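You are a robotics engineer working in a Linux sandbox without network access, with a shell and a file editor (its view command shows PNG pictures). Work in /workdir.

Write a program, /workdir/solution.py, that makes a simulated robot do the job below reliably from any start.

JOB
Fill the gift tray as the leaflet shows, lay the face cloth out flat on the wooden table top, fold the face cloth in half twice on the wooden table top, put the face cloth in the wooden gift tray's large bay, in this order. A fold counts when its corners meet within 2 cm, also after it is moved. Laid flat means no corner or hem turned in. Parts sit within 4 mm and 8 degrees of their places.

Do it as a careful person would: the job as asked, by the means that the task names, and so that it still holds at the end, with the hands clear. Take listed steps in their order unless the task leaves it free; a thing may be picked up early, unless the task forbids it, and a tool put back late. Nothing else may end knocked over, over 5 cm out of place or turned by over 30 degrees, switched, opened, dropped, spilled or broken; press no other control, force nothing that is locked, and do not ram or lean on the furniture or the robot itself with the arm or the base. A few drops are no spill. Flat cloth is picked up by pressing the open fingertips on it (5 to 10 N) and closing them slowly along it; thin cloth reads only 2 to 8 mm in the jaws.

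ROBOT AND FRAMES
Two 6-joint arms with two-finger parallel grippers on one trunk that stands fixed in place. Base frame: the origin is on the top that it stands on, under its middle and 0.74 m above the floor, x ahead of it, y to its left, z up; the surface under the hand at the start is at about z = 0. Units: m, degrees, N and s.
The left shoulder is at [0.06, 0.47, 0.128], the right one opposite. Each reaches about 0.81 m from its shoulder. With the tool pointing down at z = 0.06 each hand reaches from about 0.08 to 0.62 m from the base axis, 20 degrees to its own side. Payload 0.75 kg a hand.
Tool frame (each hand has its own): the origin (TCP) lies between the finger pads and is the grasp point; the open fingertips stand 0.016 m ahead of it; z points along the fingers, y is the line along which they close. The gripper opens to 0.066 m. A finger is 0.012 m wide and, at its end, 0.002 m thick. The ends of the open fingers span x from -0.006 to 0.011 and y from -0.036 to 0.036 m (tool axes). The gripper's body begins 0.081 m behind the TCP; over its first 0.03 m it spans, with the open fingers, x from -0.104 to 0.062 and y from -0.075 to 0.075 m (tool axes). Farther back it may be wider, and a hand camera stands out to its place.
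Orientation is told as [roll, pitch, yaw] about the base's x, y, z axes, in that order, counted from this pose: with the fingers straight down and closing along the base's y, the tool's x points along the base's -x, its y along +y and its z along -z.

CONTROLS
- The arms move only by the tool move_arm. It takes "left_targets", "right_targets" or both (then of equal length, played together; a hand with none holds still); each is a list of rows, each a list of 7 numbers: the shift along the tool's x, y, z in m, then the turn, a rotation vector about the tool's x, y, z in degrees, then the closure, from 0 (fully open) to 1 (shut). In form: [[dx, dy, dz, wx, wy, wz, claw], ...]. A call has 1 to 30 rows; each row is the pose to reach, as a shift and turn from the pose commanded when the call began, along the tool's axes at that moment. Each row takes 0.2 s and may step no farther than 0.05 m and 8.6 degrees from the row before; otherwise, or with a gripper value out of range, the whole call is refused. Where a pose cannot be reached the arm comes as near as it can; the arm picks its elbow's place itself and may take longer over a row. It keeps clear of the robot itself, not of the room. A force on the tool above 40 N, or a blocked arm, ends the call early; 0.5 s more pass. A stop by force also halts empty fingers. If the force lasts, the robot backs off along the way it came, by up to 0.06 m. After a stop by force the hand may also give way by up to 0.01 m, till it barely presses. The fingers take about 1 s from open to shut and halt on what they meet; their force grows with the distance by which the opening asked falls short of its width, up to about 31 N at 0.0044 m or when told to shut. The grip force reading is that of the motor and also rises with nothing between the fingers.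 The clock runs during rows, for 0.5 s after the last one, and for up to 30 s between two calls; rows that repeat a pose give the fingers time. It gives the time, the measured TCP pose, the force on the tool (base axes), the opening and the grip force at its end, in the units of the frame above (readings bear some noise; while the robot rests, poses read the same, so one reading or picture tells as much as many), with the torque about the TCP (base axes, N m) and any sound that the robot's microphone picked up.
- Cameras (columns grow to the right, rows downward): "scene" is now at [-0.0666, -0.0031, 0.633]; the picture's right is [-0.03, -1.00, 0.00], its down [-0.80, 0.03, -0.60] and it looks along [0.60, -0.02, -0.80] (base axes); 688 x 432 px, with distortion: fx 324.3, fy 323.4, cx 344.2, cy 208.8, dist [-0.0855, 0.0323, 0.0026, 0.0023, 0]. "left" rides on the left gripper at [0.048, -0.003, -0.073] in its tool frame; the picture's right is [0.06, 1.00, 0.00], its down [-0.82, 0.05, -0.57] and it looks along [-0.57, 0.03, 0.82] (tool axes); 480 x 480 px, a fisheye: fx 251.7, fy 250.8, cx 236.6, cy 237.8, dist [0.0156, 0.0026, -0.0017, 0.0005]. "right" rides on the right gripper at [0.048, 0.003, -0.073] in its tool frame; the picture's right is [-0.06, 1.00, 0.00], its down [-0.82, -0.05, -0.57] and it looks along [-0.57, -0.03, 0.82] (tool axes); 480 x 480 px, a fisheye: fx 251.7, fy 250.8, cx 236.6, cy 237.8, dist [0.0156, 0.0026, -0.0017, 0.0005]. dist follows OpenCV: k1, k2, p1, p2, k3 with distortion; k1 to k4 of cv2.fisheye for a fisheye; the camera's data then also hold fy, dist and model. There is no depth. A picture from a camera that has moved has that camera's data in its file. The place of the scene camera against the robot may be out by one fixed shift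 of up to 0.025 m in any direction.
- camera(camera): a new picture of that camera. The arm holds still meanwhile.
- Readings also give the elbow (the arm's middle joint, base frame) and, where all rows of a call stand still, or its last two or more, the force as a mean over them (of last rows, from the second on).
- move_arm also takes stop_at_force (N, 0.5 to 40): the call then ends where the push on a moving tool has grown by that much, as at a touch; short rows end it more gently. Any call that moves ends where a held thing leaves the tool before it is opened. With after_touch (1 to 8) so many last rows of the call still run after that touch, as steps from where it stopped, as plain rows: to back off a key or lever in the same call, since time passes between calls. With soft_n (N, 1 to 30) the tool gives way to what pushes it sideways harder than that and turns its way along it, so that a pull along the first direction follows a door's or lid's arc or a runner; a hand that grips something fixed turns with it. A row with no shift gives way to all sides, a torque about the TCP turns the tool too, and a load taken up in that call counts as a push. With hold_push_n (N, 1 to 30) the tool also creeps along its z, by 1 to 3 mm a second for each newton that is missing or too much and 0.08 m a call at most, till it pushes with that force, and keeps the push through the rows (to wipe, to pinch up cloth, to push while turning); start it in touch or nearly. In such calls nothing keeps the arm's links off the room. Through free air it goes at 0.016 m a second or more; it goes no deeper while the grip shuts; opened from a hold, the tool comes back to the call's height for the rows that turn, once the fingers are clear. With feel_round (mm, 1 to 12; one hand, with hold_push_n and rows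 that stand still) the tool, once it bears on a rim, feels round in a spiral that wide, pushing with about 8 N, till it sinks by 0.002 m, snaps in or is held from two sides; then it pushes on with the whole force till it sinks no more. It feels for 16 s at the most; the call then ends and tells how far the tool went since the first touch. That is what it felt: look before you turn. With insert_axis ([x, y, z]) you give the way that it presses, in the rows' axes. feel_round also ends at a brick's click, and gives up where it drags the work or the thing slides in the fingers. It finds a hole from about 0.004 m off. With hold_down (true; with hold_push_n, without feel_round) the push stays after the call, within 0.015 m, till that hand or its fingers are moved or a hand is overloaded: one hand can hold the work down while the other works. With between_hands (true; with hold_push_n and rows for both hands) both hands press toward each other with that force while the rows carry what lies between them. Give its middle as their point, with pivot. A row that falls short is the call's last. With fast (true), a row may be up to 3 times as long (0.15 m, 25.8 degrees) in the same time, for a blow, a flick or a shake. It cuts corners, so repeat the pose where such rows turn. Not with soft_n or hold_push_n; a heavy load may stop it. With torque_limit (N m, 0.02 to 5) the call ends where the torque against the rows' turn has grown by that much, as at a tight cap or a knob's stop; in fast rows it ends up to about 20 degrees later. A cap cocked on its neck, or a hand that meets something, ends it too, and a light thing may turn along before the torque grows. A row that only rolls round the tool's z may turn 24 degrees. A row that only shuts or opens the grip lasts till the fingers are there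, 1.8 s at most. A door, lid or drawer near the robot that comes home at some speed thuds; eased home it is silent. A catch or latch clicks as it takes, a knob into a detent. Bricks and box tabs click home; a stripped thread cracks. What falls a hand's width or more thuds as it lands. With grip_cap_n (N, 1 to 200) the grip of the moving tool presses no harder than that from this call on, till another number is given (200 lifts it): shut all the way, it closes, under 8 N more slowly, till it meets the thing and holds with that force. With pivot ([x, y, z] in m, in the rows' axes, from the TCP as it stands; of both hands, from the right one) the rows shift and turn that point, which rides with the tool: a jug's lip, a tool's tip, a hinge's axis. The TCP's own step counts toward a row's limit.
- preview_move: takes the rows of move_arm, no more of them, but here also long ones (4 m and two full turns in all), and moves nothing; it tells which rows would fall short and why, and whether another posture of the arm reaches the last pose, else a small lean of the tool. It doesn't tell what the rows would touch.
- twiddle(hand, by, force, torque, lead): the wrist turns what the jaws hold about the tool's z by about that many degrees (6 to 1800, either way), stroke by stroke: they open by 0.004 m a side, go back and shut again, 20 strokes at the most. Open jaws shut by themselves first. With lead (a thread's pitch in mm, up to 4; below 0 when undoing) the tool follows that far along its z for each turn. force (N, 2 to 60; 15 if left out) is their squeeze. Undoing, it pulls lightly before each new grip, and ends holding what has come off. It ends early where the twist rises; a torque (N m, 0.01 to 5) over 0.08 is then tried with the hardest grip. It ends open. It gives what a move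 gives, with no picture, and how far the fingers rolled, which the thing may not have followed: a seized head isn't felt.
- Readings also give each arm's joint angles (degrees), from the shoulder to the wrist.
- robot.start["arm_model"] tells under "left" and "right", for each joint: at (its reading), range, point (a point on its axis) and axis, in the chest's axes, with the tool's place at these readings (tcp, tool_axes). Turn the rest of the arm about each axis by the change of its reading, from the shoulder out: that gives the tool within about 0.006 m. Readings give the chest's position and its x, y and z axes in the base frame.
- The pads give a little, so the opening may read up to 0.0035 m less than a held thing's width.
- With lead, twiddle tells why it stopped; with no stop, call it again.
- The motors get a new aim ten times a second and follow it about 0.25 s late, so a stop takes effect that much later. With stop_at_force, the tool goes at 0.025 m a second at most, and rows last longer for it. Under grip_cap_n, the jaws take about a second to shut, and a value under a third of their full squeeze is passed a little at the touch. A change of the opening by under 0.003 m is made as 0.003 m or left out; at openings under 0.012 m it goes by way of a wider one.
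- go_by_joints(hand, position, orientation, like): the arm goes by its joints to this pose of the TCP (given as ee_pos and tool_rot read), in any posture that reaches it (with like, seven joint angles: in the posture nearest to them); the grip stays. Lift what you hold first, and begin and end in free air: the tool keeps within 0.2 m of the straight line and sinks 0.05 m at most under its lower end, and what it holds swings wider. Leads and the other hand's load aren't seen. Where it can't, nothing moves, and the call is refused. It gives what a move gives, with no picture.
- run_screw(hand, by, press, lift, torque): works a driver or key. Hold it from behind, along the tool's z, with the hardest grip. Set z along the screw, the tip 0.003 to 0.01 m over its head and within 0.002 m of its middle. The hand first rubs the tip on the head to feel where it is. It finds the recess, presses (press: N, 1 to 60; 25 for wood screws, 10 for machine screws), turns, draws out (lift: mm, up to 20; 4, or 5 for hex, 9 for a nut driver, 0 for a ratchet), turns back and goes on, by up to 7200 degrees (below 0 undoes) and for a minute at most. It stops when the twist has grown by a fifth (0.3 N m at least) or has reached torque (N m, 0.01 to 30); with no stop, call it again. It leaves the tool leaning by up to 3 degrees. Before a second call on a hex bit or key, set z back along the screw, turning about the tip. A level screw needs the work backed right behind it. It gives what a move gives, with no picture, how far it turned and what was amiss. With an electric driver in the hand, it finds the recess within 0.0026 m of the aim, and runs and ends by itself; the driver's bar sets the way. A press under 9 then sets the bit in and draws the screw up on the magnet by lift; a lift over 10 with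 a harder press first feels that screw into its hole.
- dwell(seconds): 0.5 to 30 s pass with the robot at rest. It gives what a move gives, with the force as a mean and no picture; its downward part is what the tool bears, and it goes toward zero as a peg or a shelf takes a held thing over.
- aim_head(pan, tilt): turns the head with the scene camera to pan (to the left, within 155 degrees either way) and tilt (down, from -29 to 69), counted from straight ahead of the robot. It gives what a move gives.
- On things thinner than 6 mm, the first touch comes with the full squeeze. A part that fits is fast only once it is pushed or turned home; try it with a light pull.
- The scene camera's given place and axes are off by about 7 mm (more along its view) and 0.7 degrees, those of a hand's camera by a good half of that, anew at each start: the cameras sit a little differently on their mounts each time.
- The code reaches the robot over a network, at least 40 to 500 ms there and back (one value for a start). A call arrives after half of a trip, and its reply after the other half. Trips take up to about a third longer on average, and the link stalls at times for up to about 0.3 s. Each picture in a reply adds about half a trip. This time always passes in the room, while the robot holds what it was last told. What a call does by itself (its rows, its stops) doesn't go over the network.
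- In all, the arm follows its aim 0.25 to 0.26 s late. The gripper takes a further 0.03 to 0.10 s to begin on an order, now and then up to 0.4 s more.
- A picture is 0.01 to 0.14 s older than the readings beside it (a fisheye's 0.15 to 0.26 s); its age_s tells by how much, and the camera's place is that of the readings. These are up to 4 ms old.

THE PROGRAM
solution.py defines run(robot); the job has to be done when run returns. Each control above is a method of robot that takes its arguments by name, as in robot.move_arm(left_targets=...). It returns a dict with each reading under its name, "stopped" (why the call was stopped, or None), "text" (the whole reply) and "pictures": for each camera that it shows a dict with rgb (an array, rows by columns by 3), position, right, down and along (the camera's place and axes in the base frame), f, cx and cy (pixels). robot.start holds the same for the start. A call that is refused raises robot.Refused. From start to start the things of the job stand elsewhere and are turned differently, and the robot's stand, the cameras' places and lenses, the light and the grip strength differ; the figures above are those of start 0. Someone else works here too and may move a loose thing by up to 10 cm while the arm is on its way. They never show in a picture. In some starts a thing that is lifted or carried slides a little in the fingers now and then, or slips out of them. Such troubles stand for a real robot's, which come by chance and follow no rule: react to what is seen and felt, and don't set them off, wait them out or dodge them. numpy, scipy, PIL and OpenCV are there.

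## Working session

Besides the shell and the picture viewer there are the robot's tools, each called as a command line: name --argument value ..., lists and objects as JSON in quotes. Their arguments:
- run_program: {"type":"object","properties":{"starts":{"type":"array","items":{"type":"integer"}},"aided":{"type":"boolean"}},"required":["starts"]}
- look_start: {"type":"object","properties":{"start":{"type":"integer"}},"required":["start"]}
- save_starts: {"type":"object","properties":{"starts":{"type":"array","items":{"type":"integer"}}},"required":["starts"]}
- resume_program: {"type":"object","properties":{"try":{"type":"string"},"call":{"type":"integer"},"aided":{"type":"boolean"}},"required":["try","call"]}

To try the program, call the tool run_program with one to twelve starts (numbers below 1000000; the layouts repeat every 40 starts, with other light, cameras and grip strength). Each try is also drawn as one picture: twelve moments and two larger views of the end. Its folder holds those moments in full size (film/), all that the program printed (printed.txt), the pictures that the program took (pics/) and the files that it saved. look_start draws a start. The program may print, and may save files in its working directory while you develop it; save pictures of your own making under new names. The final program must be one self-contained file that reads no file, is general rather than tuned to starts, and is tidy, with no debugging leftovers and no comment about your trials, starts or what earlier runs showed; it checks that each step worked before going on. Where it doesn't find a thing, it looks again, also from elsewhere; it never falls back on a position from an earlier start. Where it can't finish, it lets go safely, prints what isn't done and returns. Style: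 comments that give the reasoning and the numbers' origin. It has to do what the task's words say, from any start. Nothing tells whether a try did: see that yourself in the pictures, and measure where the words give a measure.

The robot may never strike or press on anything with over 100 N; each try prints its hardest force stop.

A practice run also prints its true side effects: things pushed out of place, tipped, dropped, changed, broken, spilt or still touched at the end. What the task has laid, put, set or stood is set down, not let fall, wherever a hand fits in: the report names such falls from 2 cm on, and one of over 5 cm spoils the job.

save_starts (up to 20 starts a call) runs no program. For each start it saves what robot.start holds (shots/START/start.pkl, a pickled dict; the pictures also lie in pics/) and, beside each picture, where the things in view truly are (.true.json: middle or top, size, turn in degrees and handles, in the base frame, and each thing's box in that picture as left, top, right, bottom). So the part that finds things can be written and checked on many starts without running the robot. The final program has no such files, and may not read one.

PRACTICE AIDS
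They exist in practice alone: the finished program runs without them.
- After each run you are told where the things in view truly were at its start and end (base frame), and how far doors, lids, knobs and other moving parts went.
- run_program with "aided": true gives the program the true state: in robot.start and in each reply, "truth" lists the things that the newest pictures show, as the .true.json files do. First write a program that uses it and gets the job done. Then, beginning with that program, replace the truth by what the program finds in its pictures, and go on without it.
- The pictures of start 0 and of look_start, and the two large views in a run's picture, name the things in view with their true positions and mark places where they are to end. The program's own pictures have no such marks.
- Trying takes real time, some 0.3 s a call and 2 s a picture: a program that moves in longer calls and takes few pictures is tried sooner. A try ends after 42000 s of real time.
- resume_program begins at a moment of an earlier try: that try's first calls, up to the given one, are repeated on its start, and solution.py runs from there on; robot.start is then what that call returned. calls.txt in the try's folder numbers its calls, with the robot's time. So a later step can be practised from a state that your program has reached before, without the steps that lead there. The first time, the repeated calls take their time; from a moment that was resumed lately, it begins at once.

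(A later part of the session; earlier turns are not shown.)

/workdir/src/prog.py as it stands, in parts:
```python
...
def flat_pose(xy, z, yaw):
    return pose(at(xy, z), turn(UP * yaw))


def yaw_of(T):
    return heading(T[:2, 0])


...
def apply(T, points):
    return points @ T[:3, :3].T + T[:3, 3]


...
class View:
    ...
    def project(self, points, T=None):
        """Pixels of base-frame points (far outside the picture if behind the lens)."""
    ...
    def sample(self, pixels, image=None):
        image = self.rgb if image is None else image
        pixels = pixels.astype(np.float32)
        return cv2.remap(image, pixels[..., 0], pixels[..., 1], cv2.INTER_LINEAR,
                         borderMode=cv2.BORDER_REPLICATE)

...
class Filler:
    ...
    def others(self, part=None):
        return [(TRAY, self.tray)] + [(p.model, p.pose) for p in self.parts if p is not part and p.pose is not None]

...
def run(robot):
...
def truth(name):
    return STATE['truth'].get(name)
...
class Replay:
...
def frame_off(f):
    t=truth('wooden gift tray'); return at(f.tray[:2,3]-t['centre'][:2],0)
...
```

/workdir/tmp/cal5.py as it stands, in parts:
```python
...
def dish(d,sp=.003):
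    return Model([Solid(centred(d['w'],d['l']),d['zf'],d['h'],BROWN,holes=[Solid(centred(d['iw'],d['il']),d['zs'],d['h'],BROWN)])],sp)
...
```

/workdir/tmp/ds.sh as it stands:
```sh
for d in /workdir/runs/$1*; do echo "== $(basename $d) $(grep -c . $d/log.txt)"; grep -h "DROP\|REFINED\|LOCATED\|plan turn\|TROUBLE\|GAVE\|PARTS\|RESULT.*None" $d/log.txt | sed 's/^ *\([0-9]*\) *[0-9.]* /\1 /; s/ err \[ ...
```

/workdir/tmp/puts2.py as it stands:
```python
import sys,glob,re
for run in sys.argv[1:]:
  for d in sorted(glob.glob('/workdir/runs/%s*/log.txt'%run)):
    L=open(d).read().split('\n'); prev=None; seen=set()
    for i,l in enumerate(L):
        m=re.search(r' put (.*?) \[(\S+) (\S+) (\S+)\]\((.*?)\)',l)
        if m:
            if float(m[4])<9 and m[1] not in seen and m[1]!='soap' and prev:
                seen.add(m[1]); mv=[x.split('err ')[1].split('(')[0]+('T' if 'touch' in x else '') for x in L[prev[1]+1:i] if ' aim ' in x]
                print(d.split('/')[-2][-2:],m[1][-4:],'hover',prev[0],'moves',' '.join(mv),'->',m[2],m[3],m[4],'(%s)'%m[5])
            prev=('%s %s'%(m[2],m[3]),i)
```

run_program --starts '[59,80,81,82,83,84,85,86,87,89,90,93]' --aided true

```text
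start 59: the program ran to its end; ended at 875 s after 428 calls; force stops 0; side effects: none; picture: runs/092_start59/film.png
truly, at the start (base frame, m): wooden gift tray middle [0.311, 0.435, 0.018], turned -89.0 degrees; slatted soap dish middle [0.486, 0.535, 0.024], turned -90.0 degrees; blossom bath soap middle [0.486, 0.445, 0.021], turned -90.0 degrees; hand balm tin middle [0.513, 0.295, 0.021], turned 107.0 degrees; face cloth middle [0.455, -0.367, 0.007], its own corners [[0.45, -0.419, 0.008], [0.626, -0.489, 0.024], [0.368, -0.353, 0.008], [0.316, -0.222, 0.003]], 61% lying open; wooden table top top [0.346, 0.12, 0.0], turned -90.0 degrees; wooden gift tray's large bay top [0.31, 0.482, 0.006], turned -89.0 degrees; gift board middle [0.486, 0.45, 0.004], turned -90.0 degrees
truly, at the end (base frame, m): wooden gift tray middle [0.308, 0.435, 0.018], turned -89.0 degrees; slatted soap dish middle [0.345, 0.335, 0.022], turned -89.0 degrees; blossom bath soap middle [0.346, 0.334, 0.045], turned -89.0 degrees; hand balm tin middle [0.253, 0.334, 0.023], turned 172.0 degrees; face cloth middle [0.455, -0.367, 0.007], its own corners [[0.45, -0.419, 0.008], [0.626, -0.489, 0.024], [0.368, -0.353, 0.008], [0.316, -0.222, 0.003]], 61% lying open; wooden table top top [0.346, 0.12, 0.0], turned -90.0 degrees; wooden gift tray's large bay top [0.308, 0.482, 0.006], turned -89.0 degrees; microwave door middle [0.346, -0.804, 0.311], turned to 0.0 degrees (shut 0.0, open 100.0); gift board middle [0.486, 0.45, 0.004], turned -90.0 degrees; bath gift leaflet middle [0.64, 0.555, 0.133], turned -90.0 degrees
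truly, parts that move: microwave door turns from 0 (shut) to 100 (open) degrees: 0 at the start, 0 to 0 on the way, 0 at the end; top left sink unit drawer slides from 0 (shut) to 475 (open) mm: 0 at the start, 0 to 0 on the way, 0 at the end
Trying again, since the tin could not be turned
Trying again, since the tin could not be turned

start 80: the program ran to its end; ended at 213 s after 157 calls; force stops 0; side effects: none; picture: runs/092_start80/film.png
truly, at the start (base frame, m): wooden gift tray middle [0.31, 0.455, 0.018], turned -90.0 degrees; slatted soap dish middle [0.486, 0.535, 0.024], turned -90.0 degrees; blossom bath soap middle [0.486, 0.445, 0.021], turned -90.0 degrees; hand balm tin middle [0.479, 0.377, 0.025], turned -112.0 degrees; face cloth middle [0.468, -0.38, 0.007], its own corners [[0.454, -0.43, 0.008], [0.617, -0.527, 0.024], [0.384, -0.352, 0.008], [0.354, -0.215, 0.003]], 63% lying open; wooden table top top [0.346, 0.12, 0.0], turned -90.0 degrees; wooden gift tray's large bay top [0.31, 0.502, 0.006], turned -90.0 degrees; gift board middle [0.486, 0.45, 0.004], turned -90.0 degrees; bath gift leaflet middle [0.636, 0.55, 0.133], turned -90.0 degrees
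truly, at the end (base frame, m): wooden gift tray middle [0.31, 0.457, 0.018], turned -90.0 degrees; slatted soap dish middle [0.345, 0.357, 0.022], turned -90.0 degrees; blossom bath soap middle [0.344, 0.357, 0.045], turned -91.0 degrees; hand balm tin middle [0.254, 0.357, 0.023], turned -133.0 degrees; face cloth middle [0.468, -0.38, 0.007], its own corners [[0.454, -0.43, 0.008], [0.617, -0.527, 0.024], [0.384, -0.352, 0.008], [0.354, -0.215, 0.003]], 63% lying open; wooden table top top [0.346, 0.12, 0.0], turned -90.0 degrees; wooden gift tray's large bay top [0.31, 0.504, 0.006], turned -90.0 degrees; microwave door middle [0.346, -0.804, 0.311], turned to 0.0 degrees (shut 0.0, open 100.0); gift board middle [0.486, 0.45, 0.004], turned -90.0 degrees; bath gift leaflet middle [0.636, 0.55, 0.133], turned -90.0 degrees; top left sink unit drawer middle [0.375, -0.891, 0.047], slid to 0.0 (shut 0.0, open 0.475)
truly, parts that move: microwave door turns from 0 (shut) to 100 (open) degrees: 0 at the start, 0 to 0 on the way, 0 at the end; top left sink unit drawer slides from 0 (shut) to 475 (open) mm: 0 at the start, 0 to 0 on the way, 0 at the end

start 81: the program ran to its end; ended at 693 s after 345 calls; force stops 0; side effects: none; picture: runs/092_start81/film.png
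truly, at the start (base frame, m): wooden gift tray middle [0.316, 0.44, 0.018], turned -90.0 degrees; slatted soap dish middle [0.486, 0.535, 0.024], turned -90.0 degrees; blossom bath soap middle [0.5, 0.456, 0.021], turned 0.0 degrees; hand balm tin middle [0.52, 0.246, 0.017], turned -67.0 degrees; face cloth middle [0.419, -0.371, 0.007], its own corners [[0.399, -0.419, 0.008], [0.55, -0.534, 0.024], [0.338, -0.333, 0.008], [0.325, -0.194, 0.003]], 62% lying open; wooden table top top [0.346, 0.12, 0.0], turned -90.0 degrees; wooden gift tray's large bay top [0.316, 0.487, 0.006], turned -90.0 degrees; gift board middle [0.486, 0.45, 0.004], turned -90.0 degrees; bath gift leaflet middle [0.636, 0.55, 0.133], turned -90.0 degrees
truly, at the end (base frame, m): wooden gift tray middle [0.316, 0.44, 0.018], turned -90.0 degrees; slatted soap dish middle [0.498, 0.498, 0.036], turned 12.0 degrees; blossom bath soap middle [0.503, 0.454, 0.021], turned 1.0 degrees; hand balm tin middle [0.52, 0.246, 0.017], turned -67.0 degrees; face cloth middle [0.419, -0.371, 0.007], its own corners [[0.399, -0.419, 0.008], [0.55, -0.534, 0.024], [0.338, -0.333, 0.008], [0.325, -0.194, 0.003]], 62% lying open; wooden table top top [0.346, 0.12, 0.0], turned -90.0 degrees; wooden gift tray's large bay top [0.316, 0.487, 0.006], turned -90.0 degrees; microwave door middle [0.346, -0.804, 0.311], turned to 0.0 degrees (shut 0.0, open 100.0); gift board middle [0.486, 0.45, 0.004], turned -90.0 degrees; bath gift leaflet middle [0.636, 0.55, 0.133], turned -90.0 degrees; top left sink unit drawer middle [0.375, -0.891, 0.047], slid to 0.0 (shut 0.0, open 0.475)
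truly, parts that move: microwave door turns from 0 (shut) to 100 (open) degrees: 0 at the start, 0 to 0 on the way, 0 at the end; top left sink unit drawer slides from 0 (shut) to 475 (open) mm: 0 at the start, 0 to 0 on the way, 0 at the end
Trying again, since the left hand cannot reach [0.5  0.49 0.12]
Trying again, since the left hand cannot reach [0.5  0.5  0.12]
Trying again, since the left hand cannot reach [0.48 0.5  0.12]
Trying again, since the left hand cannot reach [0.5  0.5  0.12]
Trying again, since the left hand cannot reach [0.48 0.5  0.12]
Trying again, since the left hand cannot reach [0.49 0.5  0.12]

start 82: the program ran to its end; ended at 230 s after 170 calls; force stops 0; side effects: none; picture: runs/092_start82/film.png
truly, at the start (base frame, m): wooden gift tray middle [0.316, 0.34, 0.018], turned -90.0 degrees; slatted soap dish middle [0.486, 0.435, 0.024], turned -90.0 degrees; blossom bath soap middle [0.486, 0.345, 0.021], turned -90.0 degrees; hand balm tin middle [0.365, 0.549, 0.017], turned -16.0 degrees; face cloth middle [0.472, -0.449, 0.007], its own corners [[0.483, -0.5, 0.008], [0.672, -0.513, 0.024], [0.385, -0.462, 0.008], [0.296, -0.353, 0.003]], 62% lying open; wooden table top top [0.346, 0.02, 0.0], turned -90.0 degrees; wooden gift tray's large bay top [0.316, 0.387, 0.006], turned -90.0 degrees; gift board middle [0.486, 0.35, 0.004], turned -90.0 degrees; bath gift leaflet middle [0.636, 0.45, 0.133], turned -90.0 degrees
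truly, at the end (base frame, m): wooden gift tray middle [0.317, 0.34, 0.018], turned -90.0 degrees; slatted soap dish middle [0.353, 0.241, 0.022], turned -90.0 degrees; blossom bath soap middle [0.352, 0.242, 0.045], turned -90.0 degrees; hand balm tin middle [0.261, 0.24, 0.023], turned -17.0 degrees; face cloth middle [0.472, -0.449, 0.007], its own corners [[0.483, -0.5, 0.008], [0.672, -0.513, 0.024], [0.385, -0.462, 0.008], [0.296, -0.353, 0.003]], 62% lying open; wooden table top top [0.346, 0.02, 0.0], turned -90.0 degrees; wooden gift tray's large bay top [0.317, 0.387, 0.006], turned -90.0 degrees; bath gift leaflet middle [0.636, 0.45, 0.133], turned -90.0 degrees; gift board middle [0.486, 0.35, 0.004], turned -90.0 degrees; microwave door middle [0.346, -0.904, 0.311], turned to 0.0 degrees (shut 0.0, open 100.0)
truly, parts that move: microwave door turns from 0 (shut) to 100 (open) degrees: 0 at the start, 0 to 0 on the way, 0 at the end

start 83: the program ran to its end; ended at 361 s after 244 calls; force stops 0; side effects: none; picture: runs/092_start83/film.png
truly, at the start (base frame, m): wooden gift tray middle [0.316, 0.44, 0.018], turned -90.0 degrees; slatted soap dish middle [0.485, 0.568, 0.024], turned -19.0 degrees; blossom bath soap middle [0.486, 0.445, 0.021], turned -90.0 degrees; hand balm tin middle [0.486, 0.36, 0.025], turned -90.0 degrees; face cloth middle [0.404, -0.328, 0.007], its own corners [[0.391, -0.378, 0.008], [0.556, -0.472, 0.024], [0.319, -0.301, 0.008], [0.287, -0.164, 0.003]], 62% lying open; wooden table top top [0.346, 0.12, 0.0], turned -90.0 degrees; wooden gift tray's large bay top [0.316, 0.487, 0.006], turned -90.0 degrees; gift board middle [0.486, 0.45, 0.004], turned -90.0 degrees; bath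 gift leaflet middle [0.642, 0.558, 0.133], turned -89.0 degrees
truly, at the end (base frame, m): wooden gift tray middle [0.317, 0.44, 0.018], turned -90.0 degrees; slatted soap dish middle [0.352, 0.341, 0.022], turned -90.0 degrees; blossom bath soap middle [0.352, 0.34, 0.045], turned -90.0 degrees; hand balm tin middle [0.26, 0.339, 0.023], turned -69.0 degrees; face cloth middle [0.404, -0.328, 0.007], its own corners [[0.391, -0.378, 0.008], [0.556, -0.472, 0.024], [0.319, -0.301, 0.008], [0.287, -0.164, 0.003]], 62% lying open; wooden table top top [0.346, 0.12, 0.0], turned -90.0 degrees; wooden gift tray's large bay top [0.317, 0.487, 0.006], turned -90.0 degrees; microwave door middle [0.346, -0.804, 0.311], turned to 0.0 degrees (shut 0.0, open 100.0); gift board middle [0.486, 0.45, 0.004], turned -90.0 degrees; bath gift leaflet middle [0.642, 0.558, 0.133], turned -89.0 degrees; top left sink unit drawer middle [0.375, -0.891, 0.047], slid to 0.0 (shut 0.0, open 0.475)
truly, parts that move: microwave door turns from 0 (shut) to 100 (open) degrees: 0 at the start, 0 to 0 on the way, 0 at the end; top left sink unit drawer slides from 0 (shut) to 475 (open) mm: 0 at the start, 0 to 0 on the way, 0 at the end

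start 84: the program ran to its end; ended at 524 s after 322 calls; force stops 0; side effects: none; picture: runs/092_start84/film.png
truly, at the start (base frame, m): wooden gift tray middle [0.316, 0.44, 0.018], turned -90.0 degrees; slatted soap dish middle [0.486, 0.535, 0.024], turned -90.0 degrees; blossom bath soap middle [0.486, 0.445, 0.021], turned -90.0 degrees; hand balm tin middle [0.513, 0.206, 0.017], turned 143.0 degrees; face cloth middle [0.466, -0.383, 0.007], its own corners [[0.457, -0.434, 0.008], [0.628, -0.515, 0.024], [0.38, -0.362, 0.008], [0.337, -0.228, 0.003]], 62% lying open; wooden table top top [0.346, 0.12, 0.0], turned -90.0 degrees; wooden gift tray's large bay top [0.316, 0.487, 0.006], turned -90.0 degrees; gift board middle [0.486, 0.45, 0.004], turned -90.0 degrees; bath gift leaflet middle [0.643, 0.548, 0.133], turned -89.0 degrees
truly, at the end (base frame, m): wooden gift tray middle [0.317, 0.44, 0.018], turned -90.0 degrees; slatted soap dish middle [0.353, 0.339, 0.022], turned -90.0 degrees; blossom bath soap middle [0.351, 0.339, 0.045], turned -90.0 degrees; hand balm tin middle [0.261, 0.341, 0.023], turned 23.0 degrees; face cloth middle [0.466, -0.383, 0.007], its own corners [[0.457, -0.434, 0.008], [0.628, -0.515, 0.024], [0.38, -0.362, 0.008], [0.337, -0.228, 0.003]], 62% lying open; wooden table top top [0.346, 0.12, 0.0], turned -90.0 degrees; wooden gift tray's large bay top [0.317, 0.487, 0.006], turned -90.0 degrees; microwave door middle [0.346, -0.804, 0.311], turned to 0.0 degrees (shut 0.0, open 100.0); gift board middle [0.486, 0.45, 0.004], turned -90.0 degrees; bath gift leaflet middle [0.643, 0.548, 0.133], turned -89.0 degrees; top left sink unit drawer middle [0.375, -0.891, 0.047], slid to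 0.0 (shut 0.0, open 0.475)
truly, parts that move: microwave door turns from 0 (shut) to 100 (open) degrees: 0 at the start, 0 to 0 on the way, 0 at the end; microwave turntable turns from 0 (shut) to 90 (open) degrees: 0 at the start, 0 to 0 on the way, 0 at the end; top left sink unit drawer slides from 0 (shut) to 475 (open) mm: 0 at the start, 0 to 0 on the way, 0 at the end

start 85: the program ran to its end; ended at 614 s after 316 calls; force stops 0; side effects: none; picture: runs/092_start85/film.png
truly, at the start (base frame, m): wooden gift tray middle [0.316, 0.44, 0.018], turned -90.0 degrees; slatted soap dish middle [0.486, 0.535, 0.024], turned -90.0 degrees; blossom bath soap middle [0.486, 0.445, 0.021], turned -90.0 degrees; hand balm tin middle [0.468, 0.321, 0.025], turned -104.0 degrees; face cloth middle [0.432, -0.371, 0.007], its own corners [[0.433, -0.423, 0.008], [0.616, -0.472, 0.024], [0.344, -0.367, 0.008], [0.277, -0.244, 0.003]], 62% lying open; wooden table top top [0.346, 0.12, 0.0], turned -90.0 degrees; wooden gift tray's large bay top [0.316, 0.487, 0.006], turned -90.0 degrees; gift board middle [0.486, 0.45, 0.004], turned -90.0 degrees; bath gift leaflet middle [0.648, 0.547, 0.133], turned -89.0 degrees
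truly, at the end (base frame, m): wooden gift tray middle [0.313, 0.441, 0.018], turned -91.0 degrees; slatted soap dish middle [0.347, 0.341, 0.022], turned -91.0 degrees; blossom bath soap middle [0.347, 0.342, 0.045], turned -90.0 degrees; hand balm tin middle [0.255, 0.341, 0.023], turned 11.0 degrees; face cloth middle [0.432, -0.371, 0.007], its own corners [[0.433, -0.423, 0.008], [0.616, -0.472, 0.024], [0.344, -0.367, 0.008], [0.277, -0.244, 0.003]], 62% lying open; wooden table top top [0.346, 0.12, 0.0], turned -90.0 degrees; wooden gift tray's large bay top [0.313, 0.488, 0.006], turned -91.0 degrees; microwave door middle [0.346, -0.804, 0.311], turned to 0.0 degrees (shut 0.0, open 100.0); gift board middle [0.486, 0.45, 0.004], turned -90.0 degrees; bath gift leaflet middle [0.648, 0.547, 0.133], turned -89.0 degrees; top left sink unit drawer middle [0.375, -0.891, 0.047], slid to 0.0 (shut 0.0, open 0.475)
truly, parts that move: microwave door turns from 0 (shut) to 100 (open) degrees: 0 at the start, 0 to 0 on the way, 0 at the end; microwave turntable turns from 0 (shut) to 90 (open) degrees: 0 at the start, 0 to 0 on the way, 0 at the end; top left sink unit drawer slides from 0 (shut) to 475 (open) mm: 0 at the start, 0 to 0 on the way, 0 at the end

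start 86: the program ran to its end; ended at 388 s after 239 calls; force stops 0; side effects: none; picture: runs/092_start86/film.png
truly, at the start (base frame, m): wooden gift tray middle [0.316, 0.44, 0.018], turned -90.0 degrees; slatted soap dish middle [0.474, 0.566, 0.02], turned -170.0 degrees; blossom bath soap middle [0.486, 0.445, 0.021], turned -90.0 degrees; hand balm tin middle [0.499, 0.38, 0.025], turned 95.0 degrees; face cloth middle [0.404, -0.35, 0.007], its own corners [[0.391, -0.401, 0.008], [0.554, -0.497, 0.024], [0.32, -0.323, 0.008], [0.289, -0.185, 0.003]], 61% lying open; wooden table top top [0.346, 0.12, 0.0], turned -90.0 degrees; wooden gift tray's large bay top [0.316, 0.487, 0.006], turned -90.0 degrees; gift board middle [0.486, 0.45, 0.004], turned -90.0 degrees
truly, at the end (base frame, m): wooden gift tray middle [0.318, 0.44, 0.018], turned -91.0 degrees; slatted soap dish middle [0.353, 0.34, 0.022], turned -91.0 degrees; blossom bath soap middle [0.353, 0.339, 0.045], turned -91.0 degrees; hand balm tin middle [0.261, 0.341, 0.023], turned -12.0 degrees; face cloth middle [0.404, -0.35, 0.007], its own corners [[0.391, -0.401, 0.008], [0.554, -0.497, 0.024], [0.32, -0.323, 0.008], [0.289, -0.185, 0.003]], 61% lying open; wooden table top top [0.346, 0.12, 0.0], turned -90.0 degrees; wooden gift tray's large bay top [0.318, 0.487, 0.006], turned -91.0 degrees; microwave door middle [0.346, -0.804, 0.311], turned to 0.0 degrees (shut 0.0, open 100.0); gift board middle [0.485, 0.45, 0.004], turned -90.0 degrees; bath gift leaflet middle [0.636, 0.55, 0.133], turned -90.0 degrees
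truly, parts that move: microwave door turns from 0 (shut) to 100 (open) degrees: 0 at the start, 0 to 0 on the way, 0 at the end; top left sink unit drawer slides from 0 (shut) to 475 (open) mm: 0 at the start, 0 to 0 on the way, 0 at the end

start 87: the program ran to its end; ended at 728 s after 325 calls; force stops 0; side effects: none; picture: runs/092_start87/film.png
truly, at the start (base frame, m): wooden gift tray middle [0.313, 0.457, 0.018], turned -90.0 degrees; slatted soap dish middle [0.486, 0.535, 0.024], turned -90.0 degrees; blossom bath soap middle [0.486, 0.445, 0.021], turned -90.0 degrees; hand balm tin middle [0.485, 0.304, 0.022], turned 140.0 degrees; face cloth middle [0.493, -0.362, 0.007], its own corners [[0.492, -0.414, 0.008], [0.672, -0.471, 0.024], [0.405, -0.354, 0.008], [0.345, -0.227, 0.003]], 62% lying open; wooden table top top [0.346, 0.12, 0.0], turned -90.0 degrees; wooden gift tray's large bay top [0.313, 0.504, 0.006], turned -90.0 degrees; gift board middle [0.486, 0.45, 0.004], turned -90.0 degrees; bath gift leaflet middle [0.64, 0.553, 0.133], turned -91.0 degrees
truly, at the end (base frame, m): wooden gift tray middle [0.312, 0.449, 0.018], turned -91.0 degrees; slatted soap dish middle [0.257, 0.034, 0.016], turned 113.0 degrees; blossom bath soap middle [0.486, 0.445, 0.021], turned -90.0 degrees; hand balm tin middle [0.485, 0.302, 0.022], turned 139.0 degrees; face cloth middle [0.493, -0.362, 0.007], its own corners [[0.492, -0.414, 0.008], [0.672, -0.471, 0.024], [0.405, -0.354, 0.008], [0.345, -0.227, 0.003]], 62% lying open; wooden table top top [0.346, 0.12, 0.0], turned -90.0 degrees; wooden gift tray's large bay top [0.313, 0.496, 0.006], turned -91.0 degrees; microwave door middle [0.346, -0.804,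 0.311], turned to 0.0 degrees (shut 0.0, open 100.0); gift board middle [0.486, 0.45, 0.004], turned -90.0 degrees; bath gift leaflet middle [0.64, 0.553, 0.133], turned -91.0 degrees; top left sink unit drawer middle [0.375, -0.891, 0.047], slid to 0.0 (shut 0.0, open 0.475)
truly, parts that move: microwave door turns from 0 (shut) to 100 (open) degrees: 0 at the start, 0 to 0 on the way, 0 at the end; top left sink unit drawer slides from 0 (shut) to 475 (open) mm: 0 at the start, 0 to 0 on the way, 0 at the end

start 89: the program ran to its end; ended at 850 s after 467 calls; force stops 0; side effects: none; picture: runs/092_start89/film.png
truly, at the start (base frame, m): wooden gift tray middle [0.316, 0.44, 0.018], turned -90.0 degrees; slatted soap dish middle [0.486, 0.535, 0.024], turned -90.0 degrees; blossom bath soap middle [0.486, 0.445, 0.021], turned -90.0 degrees; hand balm tin middle [0.465, 0.379, 0.025], turned 169.0 degrees; face cloth middle [0.375, -0.344, 0.007], its own corners [[0.348, -0.389, 0.008], [0.478, -0.527, 0.024], [0.301, -0.294, 0.008], [0.31, -0.154, 0.003]], 62% lying open; wooden table top top [0.346, 0.12, 0.0], turned -90.0 degrees; wooden gift tray's large bay top [0.316, 0.487, 0.006], turned -90.0 degrees; gift board middle [0.486, 0.45, 0.004], turned -90.0 degrees
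truly, at the end (base frame, m): wooden gift tray middle [0.315, 0.44, 0.018], turned -90.0 degrees; slatted soap dish middle [0.35, 0.341, 0.022], turned -90.0 degrees; blossom bath soap middle [0.35, 0.342, 0.045], turned -90.0 degrees; hand balm tin middle [0.258, 0.341, 0.023], turned 179.0 degrees; face cloth middle [0.375, -0.344, 0.007], its own corners [[0.348, -0.389, 0.008], [0.478, -0.527, 0.024], [0.301, -0.294, 0.008], [0.31, -0.154, 0.003]], 62% lying open; wooden table top top [0.346, 0.12, 0.0], turned -90.0 degrees; wooden gift tray's large bay top [0.315, 0.487, 0.006], turned -90.0 degrees; microwave door middle [0.346, -0.804, 0.311], turned to 0.0 degrees (shut 0.0, open 100.0); gift board middle [0.486, 0.45, 0.004], turned -90.0 degrees; bath gift leaflet middle [0.636, 0.55, 0.133], turned -90.0 degrees; top left sink unit drawer middle [0.375, -0.891, 0.047], slid to 0.0 (shut 0.0, open 0.475)
truly, parts that move: microwave door turns from 0 (shut) to 100 (open) degrees: 0 at the start, 0 to 0 on the way, 0 at the end; microwave turntable turns from 0 (shut) to 90 (open) degrees: 0 at the start, 0 to 0 on the way, 0 at the end; top left sink unit drawer slides from 0 (shut) to 475 (open) mm: 0 at the start, 0 to 0 on the way, 0 at the end

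start 90: the program ran to its end; ended at 396 s after 256 calls; force stops 0; side effects: none; picture: runs/092_start90/film.png
truly, at the start (base frame, m): wooden gift tray middle [0.316, 0.44, 0.018], turned -90.0 degrees; slatted soap dish middle [0.486, 0.535, 0.024], turned -90.0 degrees; blossom bath soap middle [0.486, 0.445, 0.021], turned -90.0 degrees; hand balm tin middle [0.461, 0.324, 0.025], turned 180.0 degrees; face cloth middle [0.413, -0.368, 0.007], its own corners [[0.394, -0.416, 0.008], [0.544, -0.531, 0.024], [0.332, -0.331, 0.008], [0.318, -0.191, 0.003]], 62% lying open; wooden table top top [0.346, 0.12, 0.0], turned -90.0 degrees; wooden gift tray's large bay top [0.316, 0.487, 0.006], turned -90.0 degrees; microwave door middle [0.346, -0.804, 0.311], turned to 0.0 degrees (shut 0.0, open 100.0); gift board middle [0.486, 0.45, 0.004], turned -90.0 degrees
truly, at the end (base frame, m): wooden gift tray middle [0.314, 0.44, 0.018], turned -90.0 degrees; slatted soap dish middle [0.349, 0.341, 0.022], turned -90.0 degrees; blossom bath soap middle [0.348, 0.341, 0.045], turned -91.0 degrees; hand balm tin middle [0.257, 0.34, 0.023], turned -118.0 degrees; face cloth middle [0.413, -0.368, 0.007], its own corners [[0.394, -0.416, 0.008], [0.544, -0.531, 0.024], [0.332, -0.331, 0.008], [0.318, -0.191, 0.003]], 62% lying open; wooden table top top [0.346, 0.12, 0.0], turned -90.0 degrees; wooden gift tray's large bay top [0.314, 0.487, 0.006], turned -90.0 degrees; microwave door middle [0.346, -0.804, 0.311], turned to 0.0 degrees (shut 0.0, open 100.0); gift board middle [0.486, 0.45, 0.004], turned -90.0 degrees; bath gift leaflet middle [0.636, 0.55, 0.133], turned -90.0 degrees; top left sink unit drawer middle [0.375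, -0.891, 0.047], slid to 0.0 (shut 0.0, open 0.475)
truly, parts that move: microwave door turns from 0 (shut) to 100 (open) degrees: 0 at the start, 0 to 0 on the way, 0 at the end; top left sink unit drawer slides from 0 (shut) to 475 (open) mm: 0 at the start, 0 to 0 on the way, 0 at the end

start 93: the program ran to its end; ended at 480 s after 257 calls; force stops 0; side effects: none; picture: runs/092_start93/film.png
truly, at the start (base frame, m): wooden gift tray middle [0.31, 0.454, 0.018], turned -90.0 degrees; slatted soap dish middle [0.486, 0.535, 0.024], turned -90.0 degrees; blossom bath soap middle [0.486, 0.445, 0.021], turned -90.0 degrees; hand balm tin middle [0.375, 0.233, 0.017], turned 13.0 degrees; face cloth middle [0.367, -0.361, 0.007], its own corners [[0.35, -0.41, 0.008], [0.504, -0.519, 0.024], [0.285, -0.326, 0.008], [0.266, -0.187, 0.003]], 62% lying open; wooden table top top [0.346, 0.12, 0.0], turned -90.0 degrees; wooden gift tray's large bay top [0.31, 0.501, 0.006], turned -90.0 degrees; gift board middle [0.486, 0.45, 0.004], turned -90.0 degrees
truly, at the end (base frame, m): wooden gift tray middle [0.308, 0.455, 0.018], turned -90.0 degrees; slatted soap dish middle [0.342, 0.356, 0.022], turned -90.0 degrees; blossom bath soap middle [0.342, 0.356, 0.045], turned -90.0 degrees; hand balm tin middle [0.251, 0.356, 0.023], turned 171.0 degrees; face cloth middle [0.367, -0.361, 0.007], its own corners [[0.35, -0.41, 0.008], [0.504, -0.519, 0.024], [0.285, -0.326, 0.008], [0.266, -0.187, 0.003]], 62% lying open; wooden table top top [0.346, 0.12, 0.0], turned -90.0 degrees; wooden gift tray's large bay top [0.308, 0.502, 0.006], turned -90.0 degrees; microwave door middle [0.346, -0.804, 0.311], turned to 0.0 degrees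 (shut 0.0, open 100.0); gift board middle [0.486, 0.45, 0.004], turned -90.0 degrees; bath gift leaflet middle [0.636, 0.55, 0.133], turned -90.0 degrees; top left sink unit drawer middle [0.375, -0.891, 0.047], slid to 0.0 (shut 0.0, open 0.475)
truly, parts that move: microwave door turns from 0 (shut) to 100 (open) degrees: 0 at the start, 0 to 0 on the way, 0 at the end; top left sink unit drawer slides from 0 (shut) to 475 (open) mm: 0 at the start, 0 to 0 on the way, 0 at the end
```

```bash
cd /workdir; sh tmp/ds.sh 092_start81 | head -16; sh tmp/ds.sh 092_start87 | head -24; grep -h -B1 REFINED runs/092*/log.txt | grep -v "^--" | sed 's/^ *[0-9]* *[0-9.]* //; s/\[[^]]*\]//; s/err.*//; s/(.*)//' | paste - - | sort | awk '{$1="";print}' | uniq | head -50; python3 tmp/puts2.py 092 | sort -k2,2 -s | cut -c1-150; grep -h PARTS runs/092*/log.txt | cut -c10-
```

```text
== 092_start81 369
52 DROP soap dish
64 LOCATED soap dish 0.80 4 [500.1 488.7 35.7] tilt 29 /20
64 REFINED soap dish 0.77 [-0.9 0.5 -2.7](8.5 -1.8 0.1) tilt 20
64 plan turn soap dish cost 0.35+0.16 tilt 20 tool tilt 20 w 0.0555 end lean -0 [0.26 0.03]
64 TROUBLE the left hand cannot reach [0.5  0.49 0.12]
77 LOCATED soap dish 0.80 4 [499.0 487.8 36.5] tilt 29 /20
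77 REFINED soap dish 0.71 [0.5 1.8 -3.1](8.5 -1.3 1.9) tilt 21
77 plan turn soap dish cost 0.47+0.05 tilt 21 tool tilt 28 w 0.0555 end lean 19 [0.26 0.03]
99 LOCATED soap dish 0.63 4 [500.4 502.4 34.5] tilt 84 /90
99 plan turn soap dish cost 3.72+0.04 tilt 84 tool tilt 21 w 0.032 end lean 21 [0.26 0.03]
122 LOCATED soap dish 0.62 4 [500.8 501.3 35.1] tilt 87 /90
122 plan turn soap dish cost 3.55+1.02 tilt 87 tool tilt 3 w 0.032 end lean 1 [0.26 0.03]
149 LOCATED soap dish 0.63 4 [500.9 504.8 34.5] tilt 78 /90
149 plan turn soap dish cost 3.83+0.18 tilt 78 tool tilt 23 w 0.032 end lean -21 [0.26 0.03]
149 TROUBLE the left hand cannot reach [0.5  0.5  0.12]
== 092_start87 384
53 DROP soap dish
65 LOCATED soap dish 0.81 4 [319.8 453.5 18.1] tilt 20 /180
65 REFINED soap dish 0.56 [-3.6 2.4 -3.6](9.0 1.3 1.9) tilt 12
65 plan turn soap dish cost 1.85+0.24 tilt 20 tool tilt 20 w 0.0555 end lean 3 [0.26 0.03]
85 LOCATED soap dish 0.80 4 [317.1 424.8 24.5] tilt 24 /165
85 REFINED soap dish 0.50 [-1.8 0.2 -1.7](4.2 0.9 4.7) tilt 20
85 plan turn soap dish cost 1.91+0.07 tilt 24 tool tilt 24 w 0.0555 end lean 2 [0.26 0.03]
118 LOCATED soap dish 0.80 4 [313.8 415.0 27.0] tilt 24 /163
118 REFINED soap dish 0.64 [-0.9 -4.1 2.6](-1.9 -2.3 -0.6) tilt 26
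118 plan turn soap dish cost 1.91+0.03 tilt 24 tool tilt 24 w 0.0555 end lean 1 [0.26 0.03]
151 LOCATED soap dish 0.76 4 [257.1 32.6 12.2] tilt 9 /180
151 REFINED soap dish 0.67 [-0.2 5.3 -1.5](20.5 3.8 3.1) tilt 12
166 LOCATED soap dish 0.75 4 [256.6 32.4 12.9] tilt 11 /180
166 REFINED soap dish 0.66 [0.2 6.0 -2.1](22.4 3.8 2.7) tilt 11
181 LOCATED soap dish 0.73 4 [257.2 32.6 11.9] tilt 10 /180
181 REFINED soap dish 0.69 [-0.7 5.5 -1.4](20.3 5.4 2.4) tilt 11
196 LOCATED soap dish 0.73 4 [256.7 32.2 11.9] tilt 10 /180
196 REFINED soap dish 0.67 [-0.2 6.2 -1.0](20.8 4.8 1.9) tilt 12
211 LOCATED soap dish 0.71 4 [256.8 31.9 11.7] tilt 8 /180
211 REFINED soap dish 0.67 [0.1 5.9 -0.8](19.1 3.5 2.3) tilt 12
226 LOCATED soap dish 0.74 4 [257.0 32.1 12.8] tilt 11 /180
226 REFINED soap dish 0.67 [-0.2 6.5 -2.1](22.0 4.3 2.1) tilt 12
241 LOCATED soap dish 0.74 4 [257.0 32.4 12.2] tilt 9 /180
 soap 0.69 4 tilt 4 /0 REFINED soap 0.96 tilt 1
 soap 0.71 4 tilt 0 /0 REFINED soap 0.98 tilt 1
 soap 0.74 4 tilt 4 /0 REFINED soap 0.94 tilt 0
 soap 0.74 4 tilt 9 /0 REFINED soap 0.97 tilt 1
 soap 0.75 4 tilt 3 /0 REFINED soap 0.98 tilt 1
 soap 0.85 4 tilt 4 /0 REFINED soap 1.00 tilt 1
 soap 0.86 4 tilt 4 /0 REFINED soap 0.99 tilt 1
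 soap dish 0.71 4 tilt 8 /180 REFINED soap dish 0.67 tilt 12
 soap dish 0.71 4 tilt 9 /180 REFINED soap dish 0.71 tilt 12
 soap dish 0.73 4 tilt 10 /180 REFINED soap dish 0.67 tilt 12
 soap dish 0.73 4 tilt 10 /180 REFINED soap dish 0.69 tilt 11
 soap dish 0.74 4 tilt 10 /180 REFINED soap dish 0.67 tilt 12
 soap dish 0.74 4 tilt 11 /180 REFINED soap dish 0.67 tilt 12
 soap dish 0.74 4 tilt 9 /180 REFINED soap dish 0.68 tilt 12
 soap dish 0.75 4 tilt 10 /180 REFINED soap dish 0.67 tilt 11
 soap dish 0.75 4 tilt 11 /180 REFINED soap dish 0.66 tilt 11
 soap dish 0.75 4 tilt 11 /180 REFINED soap dish 0.67 tilt 12
 soap dish 0.76 4 tilt 11 /180 REFINED soap dish 0.66 tilt 12
 soap dish 0.76 4 tilt 9 /180 REFINED soap dish 0.67 tilt 12
 soap dish 0.79 4 tilt 14 /0 REFINED soap dish 0.75 tilt 1
 soap dish 0.79 4 tilt 30 /25 REFINED soap dish 0.73 tilt 26
 soap dish 0.80 4 tilt 13 /0 REFINED soap dish 0.79 tilt 0
 soap dish 0.80 4 tilt 24 /163 REFINED soap dish 0.64 tilt 26
 soap dish 0.80 4 tilt 24 /165 REFINED soap dish 0.50 tilt 20
 soap dish 0.80 4 tilt 29 /20 REFINED soap dish 0.71 tilt 21
 soap dish 0.80 4 tilt 29 /20 REFINED soap dish 0.77 tilt 20
 soap dish 0.80 4 tilt 30 /29 REFINED soap dish 0.72 tilt 29
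 soap dish 0.81 4 tilt 20 /180 REFINED soap dish 0.56 tilt 12
 soap dish 0.85 4 tilt 24 /17 REFINED soap dish 0.72 tilt 16
 tin 0.49 4 tilt 1 /0 REFINED tin 0.99 tilt 0
 tin 0.50 4 tilt 32 /30 REFINED tin 0.93 tilt 29
 tin 0.52 4 tilt 1 /0 REFINED tin 0.99 tilt 1
 tin 0.54 4 tilt 1 /0 REFINED tin 0.88 tilt 0
 tin 0.54 4 tilt 1 /0 REFINED tin 0.99 tilt 0
 tin 0.55 4 tilt 1 /0 REFINED tin 0.99 tilt 1
 tin 0.55 4 tilt 2 /0 REFINED tin 0.99 tilt 1
 tin 0.56 4 tilt 1 /0 REFINED tin 0.90 tilt 1
 tin 0.56 4 tilt 3 /0 REFINED tin 1.00 tilt 1
 tin 0.57 4 tilt 0 /0 REFINED tin 0.99 tilt 1
 tin 0.57 4 tilt 2 /0 REFINED tin 1.00 tilt 1
 tin 0.58 4 tilt 1 /0 REFINED tin 0.99 tilt 2
 tin 0.58 4 tilt 3 /0 REFINED tin 0.99 tilt 1
 tin 0.60 4 tilt 1 /0 REFINED tin 0.99 tilt 0
 tin 0.62 4 tilt 1 /0 REFINED tin 0.98 tilt 0
59 dish hover -1.4 0.3 moves [1.3 0.8 4.3]T -> -1.7 0.8 2.6 (0.2 4.6 -0.2)
80 dish hover -1.4 0.2 moves [0.2 -0.8 4.1]T -> -3.4 -0.4 2.8 (-0.1 4.5 -0.8)
82 dish hover -0.4 0.7 moves [1.7 0.2 7.4]T [1.1 0.4 4.8] [2.5 -0.6 6.4] -> 0.4 -1.1 5.6 (-0.4 -0.9 -0.2)
83 dish hover 0.0 -0.4 moves [0.7 0.0 5.3]T [1.9 -0.9 5.0] [0.5 -0.6 5.5] -> 1.1 0.2 5.1 (0.1 -3.1 0.1)
84 dish hover -0.0 -0.8 moves [1.0 -0.4 6.7]T [0.8 -0.8 3.8] [0.8 -1.0 3.6] -> -0.4 -1.1 2.4 (0.1 -2.7 -0.1)
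85 dish hover -0.0 0.1 moves [1.6 -0.0 6.0]T [0.4 -0.7 3.2] -> 0.7 -0.7 2.5 (-0.3 -3.3 -0.1)
86 dish hover -0.8 -0.3 moves [1.7 -0.6 2.3]T -> -0.9 0.2 0.1 (0.2 0.2 -0.2)
89 dish hover 0.1 -0.4 moves [0.8 -0.0 1.9]T -> -1.6 0.5 0.2 (0.1 0.2 -0.1)
90 dish hover -2.4 -0.2 moves [0.1 0.4 2.1]T -> -1.4 0.3 0.1 (0.1 0.3 -0.4)
93 dish hover -2.0 0.8 moves [0.4 0.5 2.6]T -> -1.7 0.8 0.3 (-0.1 0.1 0.1)
59 tin hover -1.8 0.4 moves [1.3 1.0 6.8]T [1.4 -0.6 2.8] -> 2.4 -0.7 2.3 (-0.0 0.7 -0.0)
83 tin hover -1.2 0.5 moves [1.2 -0.1 1.4]T -> 0.7 -0.1 -0.9 (-0.3 -0.6 -0.0)
84 tin hover -0.0 0.6 moves [1.0 0.3 3.2]T -> 1.1 0.7 -0.3 (-0.7 -0.5 0.0)
85 tin hover -0.2 0.1 moves [0.1 1.2 7.9]T [1.1 1.2 4.7] [0.1 1.4 5.6] -> -0.5 0.1 5.2 (-0.2 4.5 0.0)
86 tin hover -1.3 0.9 moves [0.6 0.5 8.4]T [2.0 0.0 4.2] [1.5 -0.1 4.0] -> -2.8 0.2 4.7 (0.0 12.3 0.3)
89 tin hover -0.7 -0.5 moves [1.5 0.4 1.2]T -> 1.0 0.4 -1.0 (0.0 -0.4 -0.0)
90 tin hover -2.4 -0.2 moves [0.5 -1.1 2.8]T -> 1.1 -0.4 -0.7 (0.4 -1.2 0.0)
93 tin hover -0.9 -1.3 moves [0.4 2.0 4.3]T -> 1.9 0.6 2.8 (0.3 0.5 -0.0)
 PARTS  dish [0.6 -1.1 22] y0 t0 soap [1.6 -0.1 45] y0 t0 tin [0 -0.8 23] y81 t0
 PARTS  dish [0 -1.3 22] y0 t0 soap [0 -2.3 45] y-1 t0 tin [0 -0 23] y-43 t0
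 PARTS  dish [-158 145.7 36] y-78 t90 soap [-114 150.7 21] y-89 t0 tin [94 260 17] y23 t0
 PARTS  dish [-1 -0.3 22] y0 t0 soap [-2 -1.3 45] y0 t0 tin [0 0 23] y73 t0
 PARTS  dish [-1 -1.3 22] y0 t0 soap [-0 -1.3 45] y0 t0 tin [1 -1 23] y21 t0
 PARTS  dish [1 -0.3 22] y0 t0 soap [1 -2.3 45] y0 t0 tin [-1 -0 23] y-67 t0
 PARTS  dish [-0.6 -0.6 22] y0 t0 soap [-1.6 -0.6 45] y1 t0 tin [1 -0.2 23] y-78 t0
 PARTS  dish [-0.6 0.4 22] y0 t0 soap [0.4 0.5 45] y0 t0 tin [-0 0.7 23] y79 t0
 PARTS  dish [315.9 -84 16] y24 t180 soap [-99 137.7 21] y1 t0 tin [44 231.5 22] y50 t16
 PARTS  dish [-1 -1.3 22] y0 t0 soap [-2 -1.3 45] y0 t0 tin [-1 -1 23] y89 t0
 PARTS  dish [-1 -1.3 22] y0 t0 soap [-1 -2.3 45] y-1 t0 tin [-0 -1 23] y-28 t0
 PARTS  dish [-1 -2.3 22] y0 t0 soap [-1 -2.3 45] y0 t0 tin [-1 -1 23] y81 t0
```

```bash
cd /workdir; cat > tmp/rp2.py <<'E'
import sys,os,pickle; sys.path.insert(0,'/workdir/src'); sys.path.insert(0,'/workdir'); sys.dont_write_bytecode=True
import prog, solution
r=sys.argv[1]; N=int(sys.argv[2]); d='/workdir/tmp/rp_'+r; os.makedirs(d,exist_ok=True); os.chdir(d); C=[]
old=prog.note_located
def hook(f,part,views,T,a):
    if part is f.dish:
        C.append(dict(run=r,views=views,T=T,others=f.others(),truth=prog.truth('slatted soap dish'),off=prog.frame_off(f))); pickle.dump(C,open('dish.pkl','wb'))
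        if len(C)>=N: raise SystemExit
prog.note_located=hook
try: solution.run(prog.Replay(r+'/'))
except Exception as e: print('ended',repr(e)[:100])
E
(python3 tmp/rp2.py 092_start87 5; python3 tmp/rp2.py 089_start75 1; python3 tmp/rp2.py 089_start78 1;python3 tmp/rp2.py 089_start63 1; python3 tmp/rp2.py 089_start72 1;  python3 tmp/rp2.py 090_start75 1) & (python3 tmp/rp2.py 092_start81 4; for s in 84 90 93; do n=$(grep -c "LOCATED soap dish" runs/092_start$s/log.txt); python3 tmp/rp2.py 092_start$s $n; done; python3 tmp/rp2.py 089_start66 1); wait; cat > tmp/dishc.py <<'E'
import sys,glob,pickle; sys.path.insert(0,'/workdir/src'); sys.dont_write_bytecode=True
from prog import *
C=[c for f in sorted(glob.glob('/workdir/tmp/rp_*/dish.pkl')) for c in pickle.load(open(f,'rb'))]
if __name__=='__main__':
  ims=[]
  for c in C:
    t=c['truth']; print(c['run'],t['tilt'],t['centre'],t['yaw'])
    if t['tilt']>175:
        P=flat_pose(np.array(t['centre'])+c['off'],t['centre'][2]-0.016,yaw_of(c['T']))
        for v in c['views'][1:3]:
            g=np.stack(np.meshgrid(np.linspace(-.05,.05,301),np.linspace(-.05,.05,301)),-1)
            im=np.clip(v.sample(v.project(apply(P,np.insert(g,2,0.032,-1))))*1.4,0,255).astype(np.uint8)[:,:,::-1].copy(); im[::30,::3]=255; im[::3,::30]=255; ims.append(im)
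  cv2.imwrite('/workdir/tmp/m.png',np.vstack([np.hstack(ims[:4]),np.hstack(ims[4:8])]))
E
python3 tmp/dishc.py
```

```text
Trying again, since the left hand cannot reach [0.5  0.49 0.12]
089_start63 28 [0.4, 0.419, 0.037] -91.0
089_start66 0 [0.363, 0.256, 0.032] -90.0
089_start72 18 [0.367, 0.355, 0.034] -53.0
089_start75 179 [0.407, 0.62, 0.017] 95.0
089_start78 180 [0.352, 0.507, 0.022] 150.0
090_start75 89 [0.408, 0.575, 0.033] 180.0
092_start81 20 [0.498, 0.485, 0.034] -87.0
092_start81 20 [0.498, 0.485, 0.034] -87.0
092_start81 90 [0.497, 0.498, 0.036] 14.0
092_start81 90 [0.497, 0.498, 0.036] 67.0
092_start84 29 [0.401, 0.439, 0.037] -91.0
092_start84 0 [0.262, 0.032, 0.016] -66.0
092_start87 180 [0.313, 0.456, 0.022] -96.0
092_start87 165 [0.312, 0.43, 0.029] -95.0
092_start87 163 [0.308, 0.42, 0.03] -95.0
092_start87 180 [0.257, 0.034, 0.016] 113.0
092_start87 180 [0.257, 0.034, 0.016] 113.0
092_start90 25 [0.393, 0.439, 0.035] -90.0
092_start90 0 [0.246, 0.027, 0.016] -65.0
092_start93 17 [0.331, 0.367, 0.034] -86.0
```

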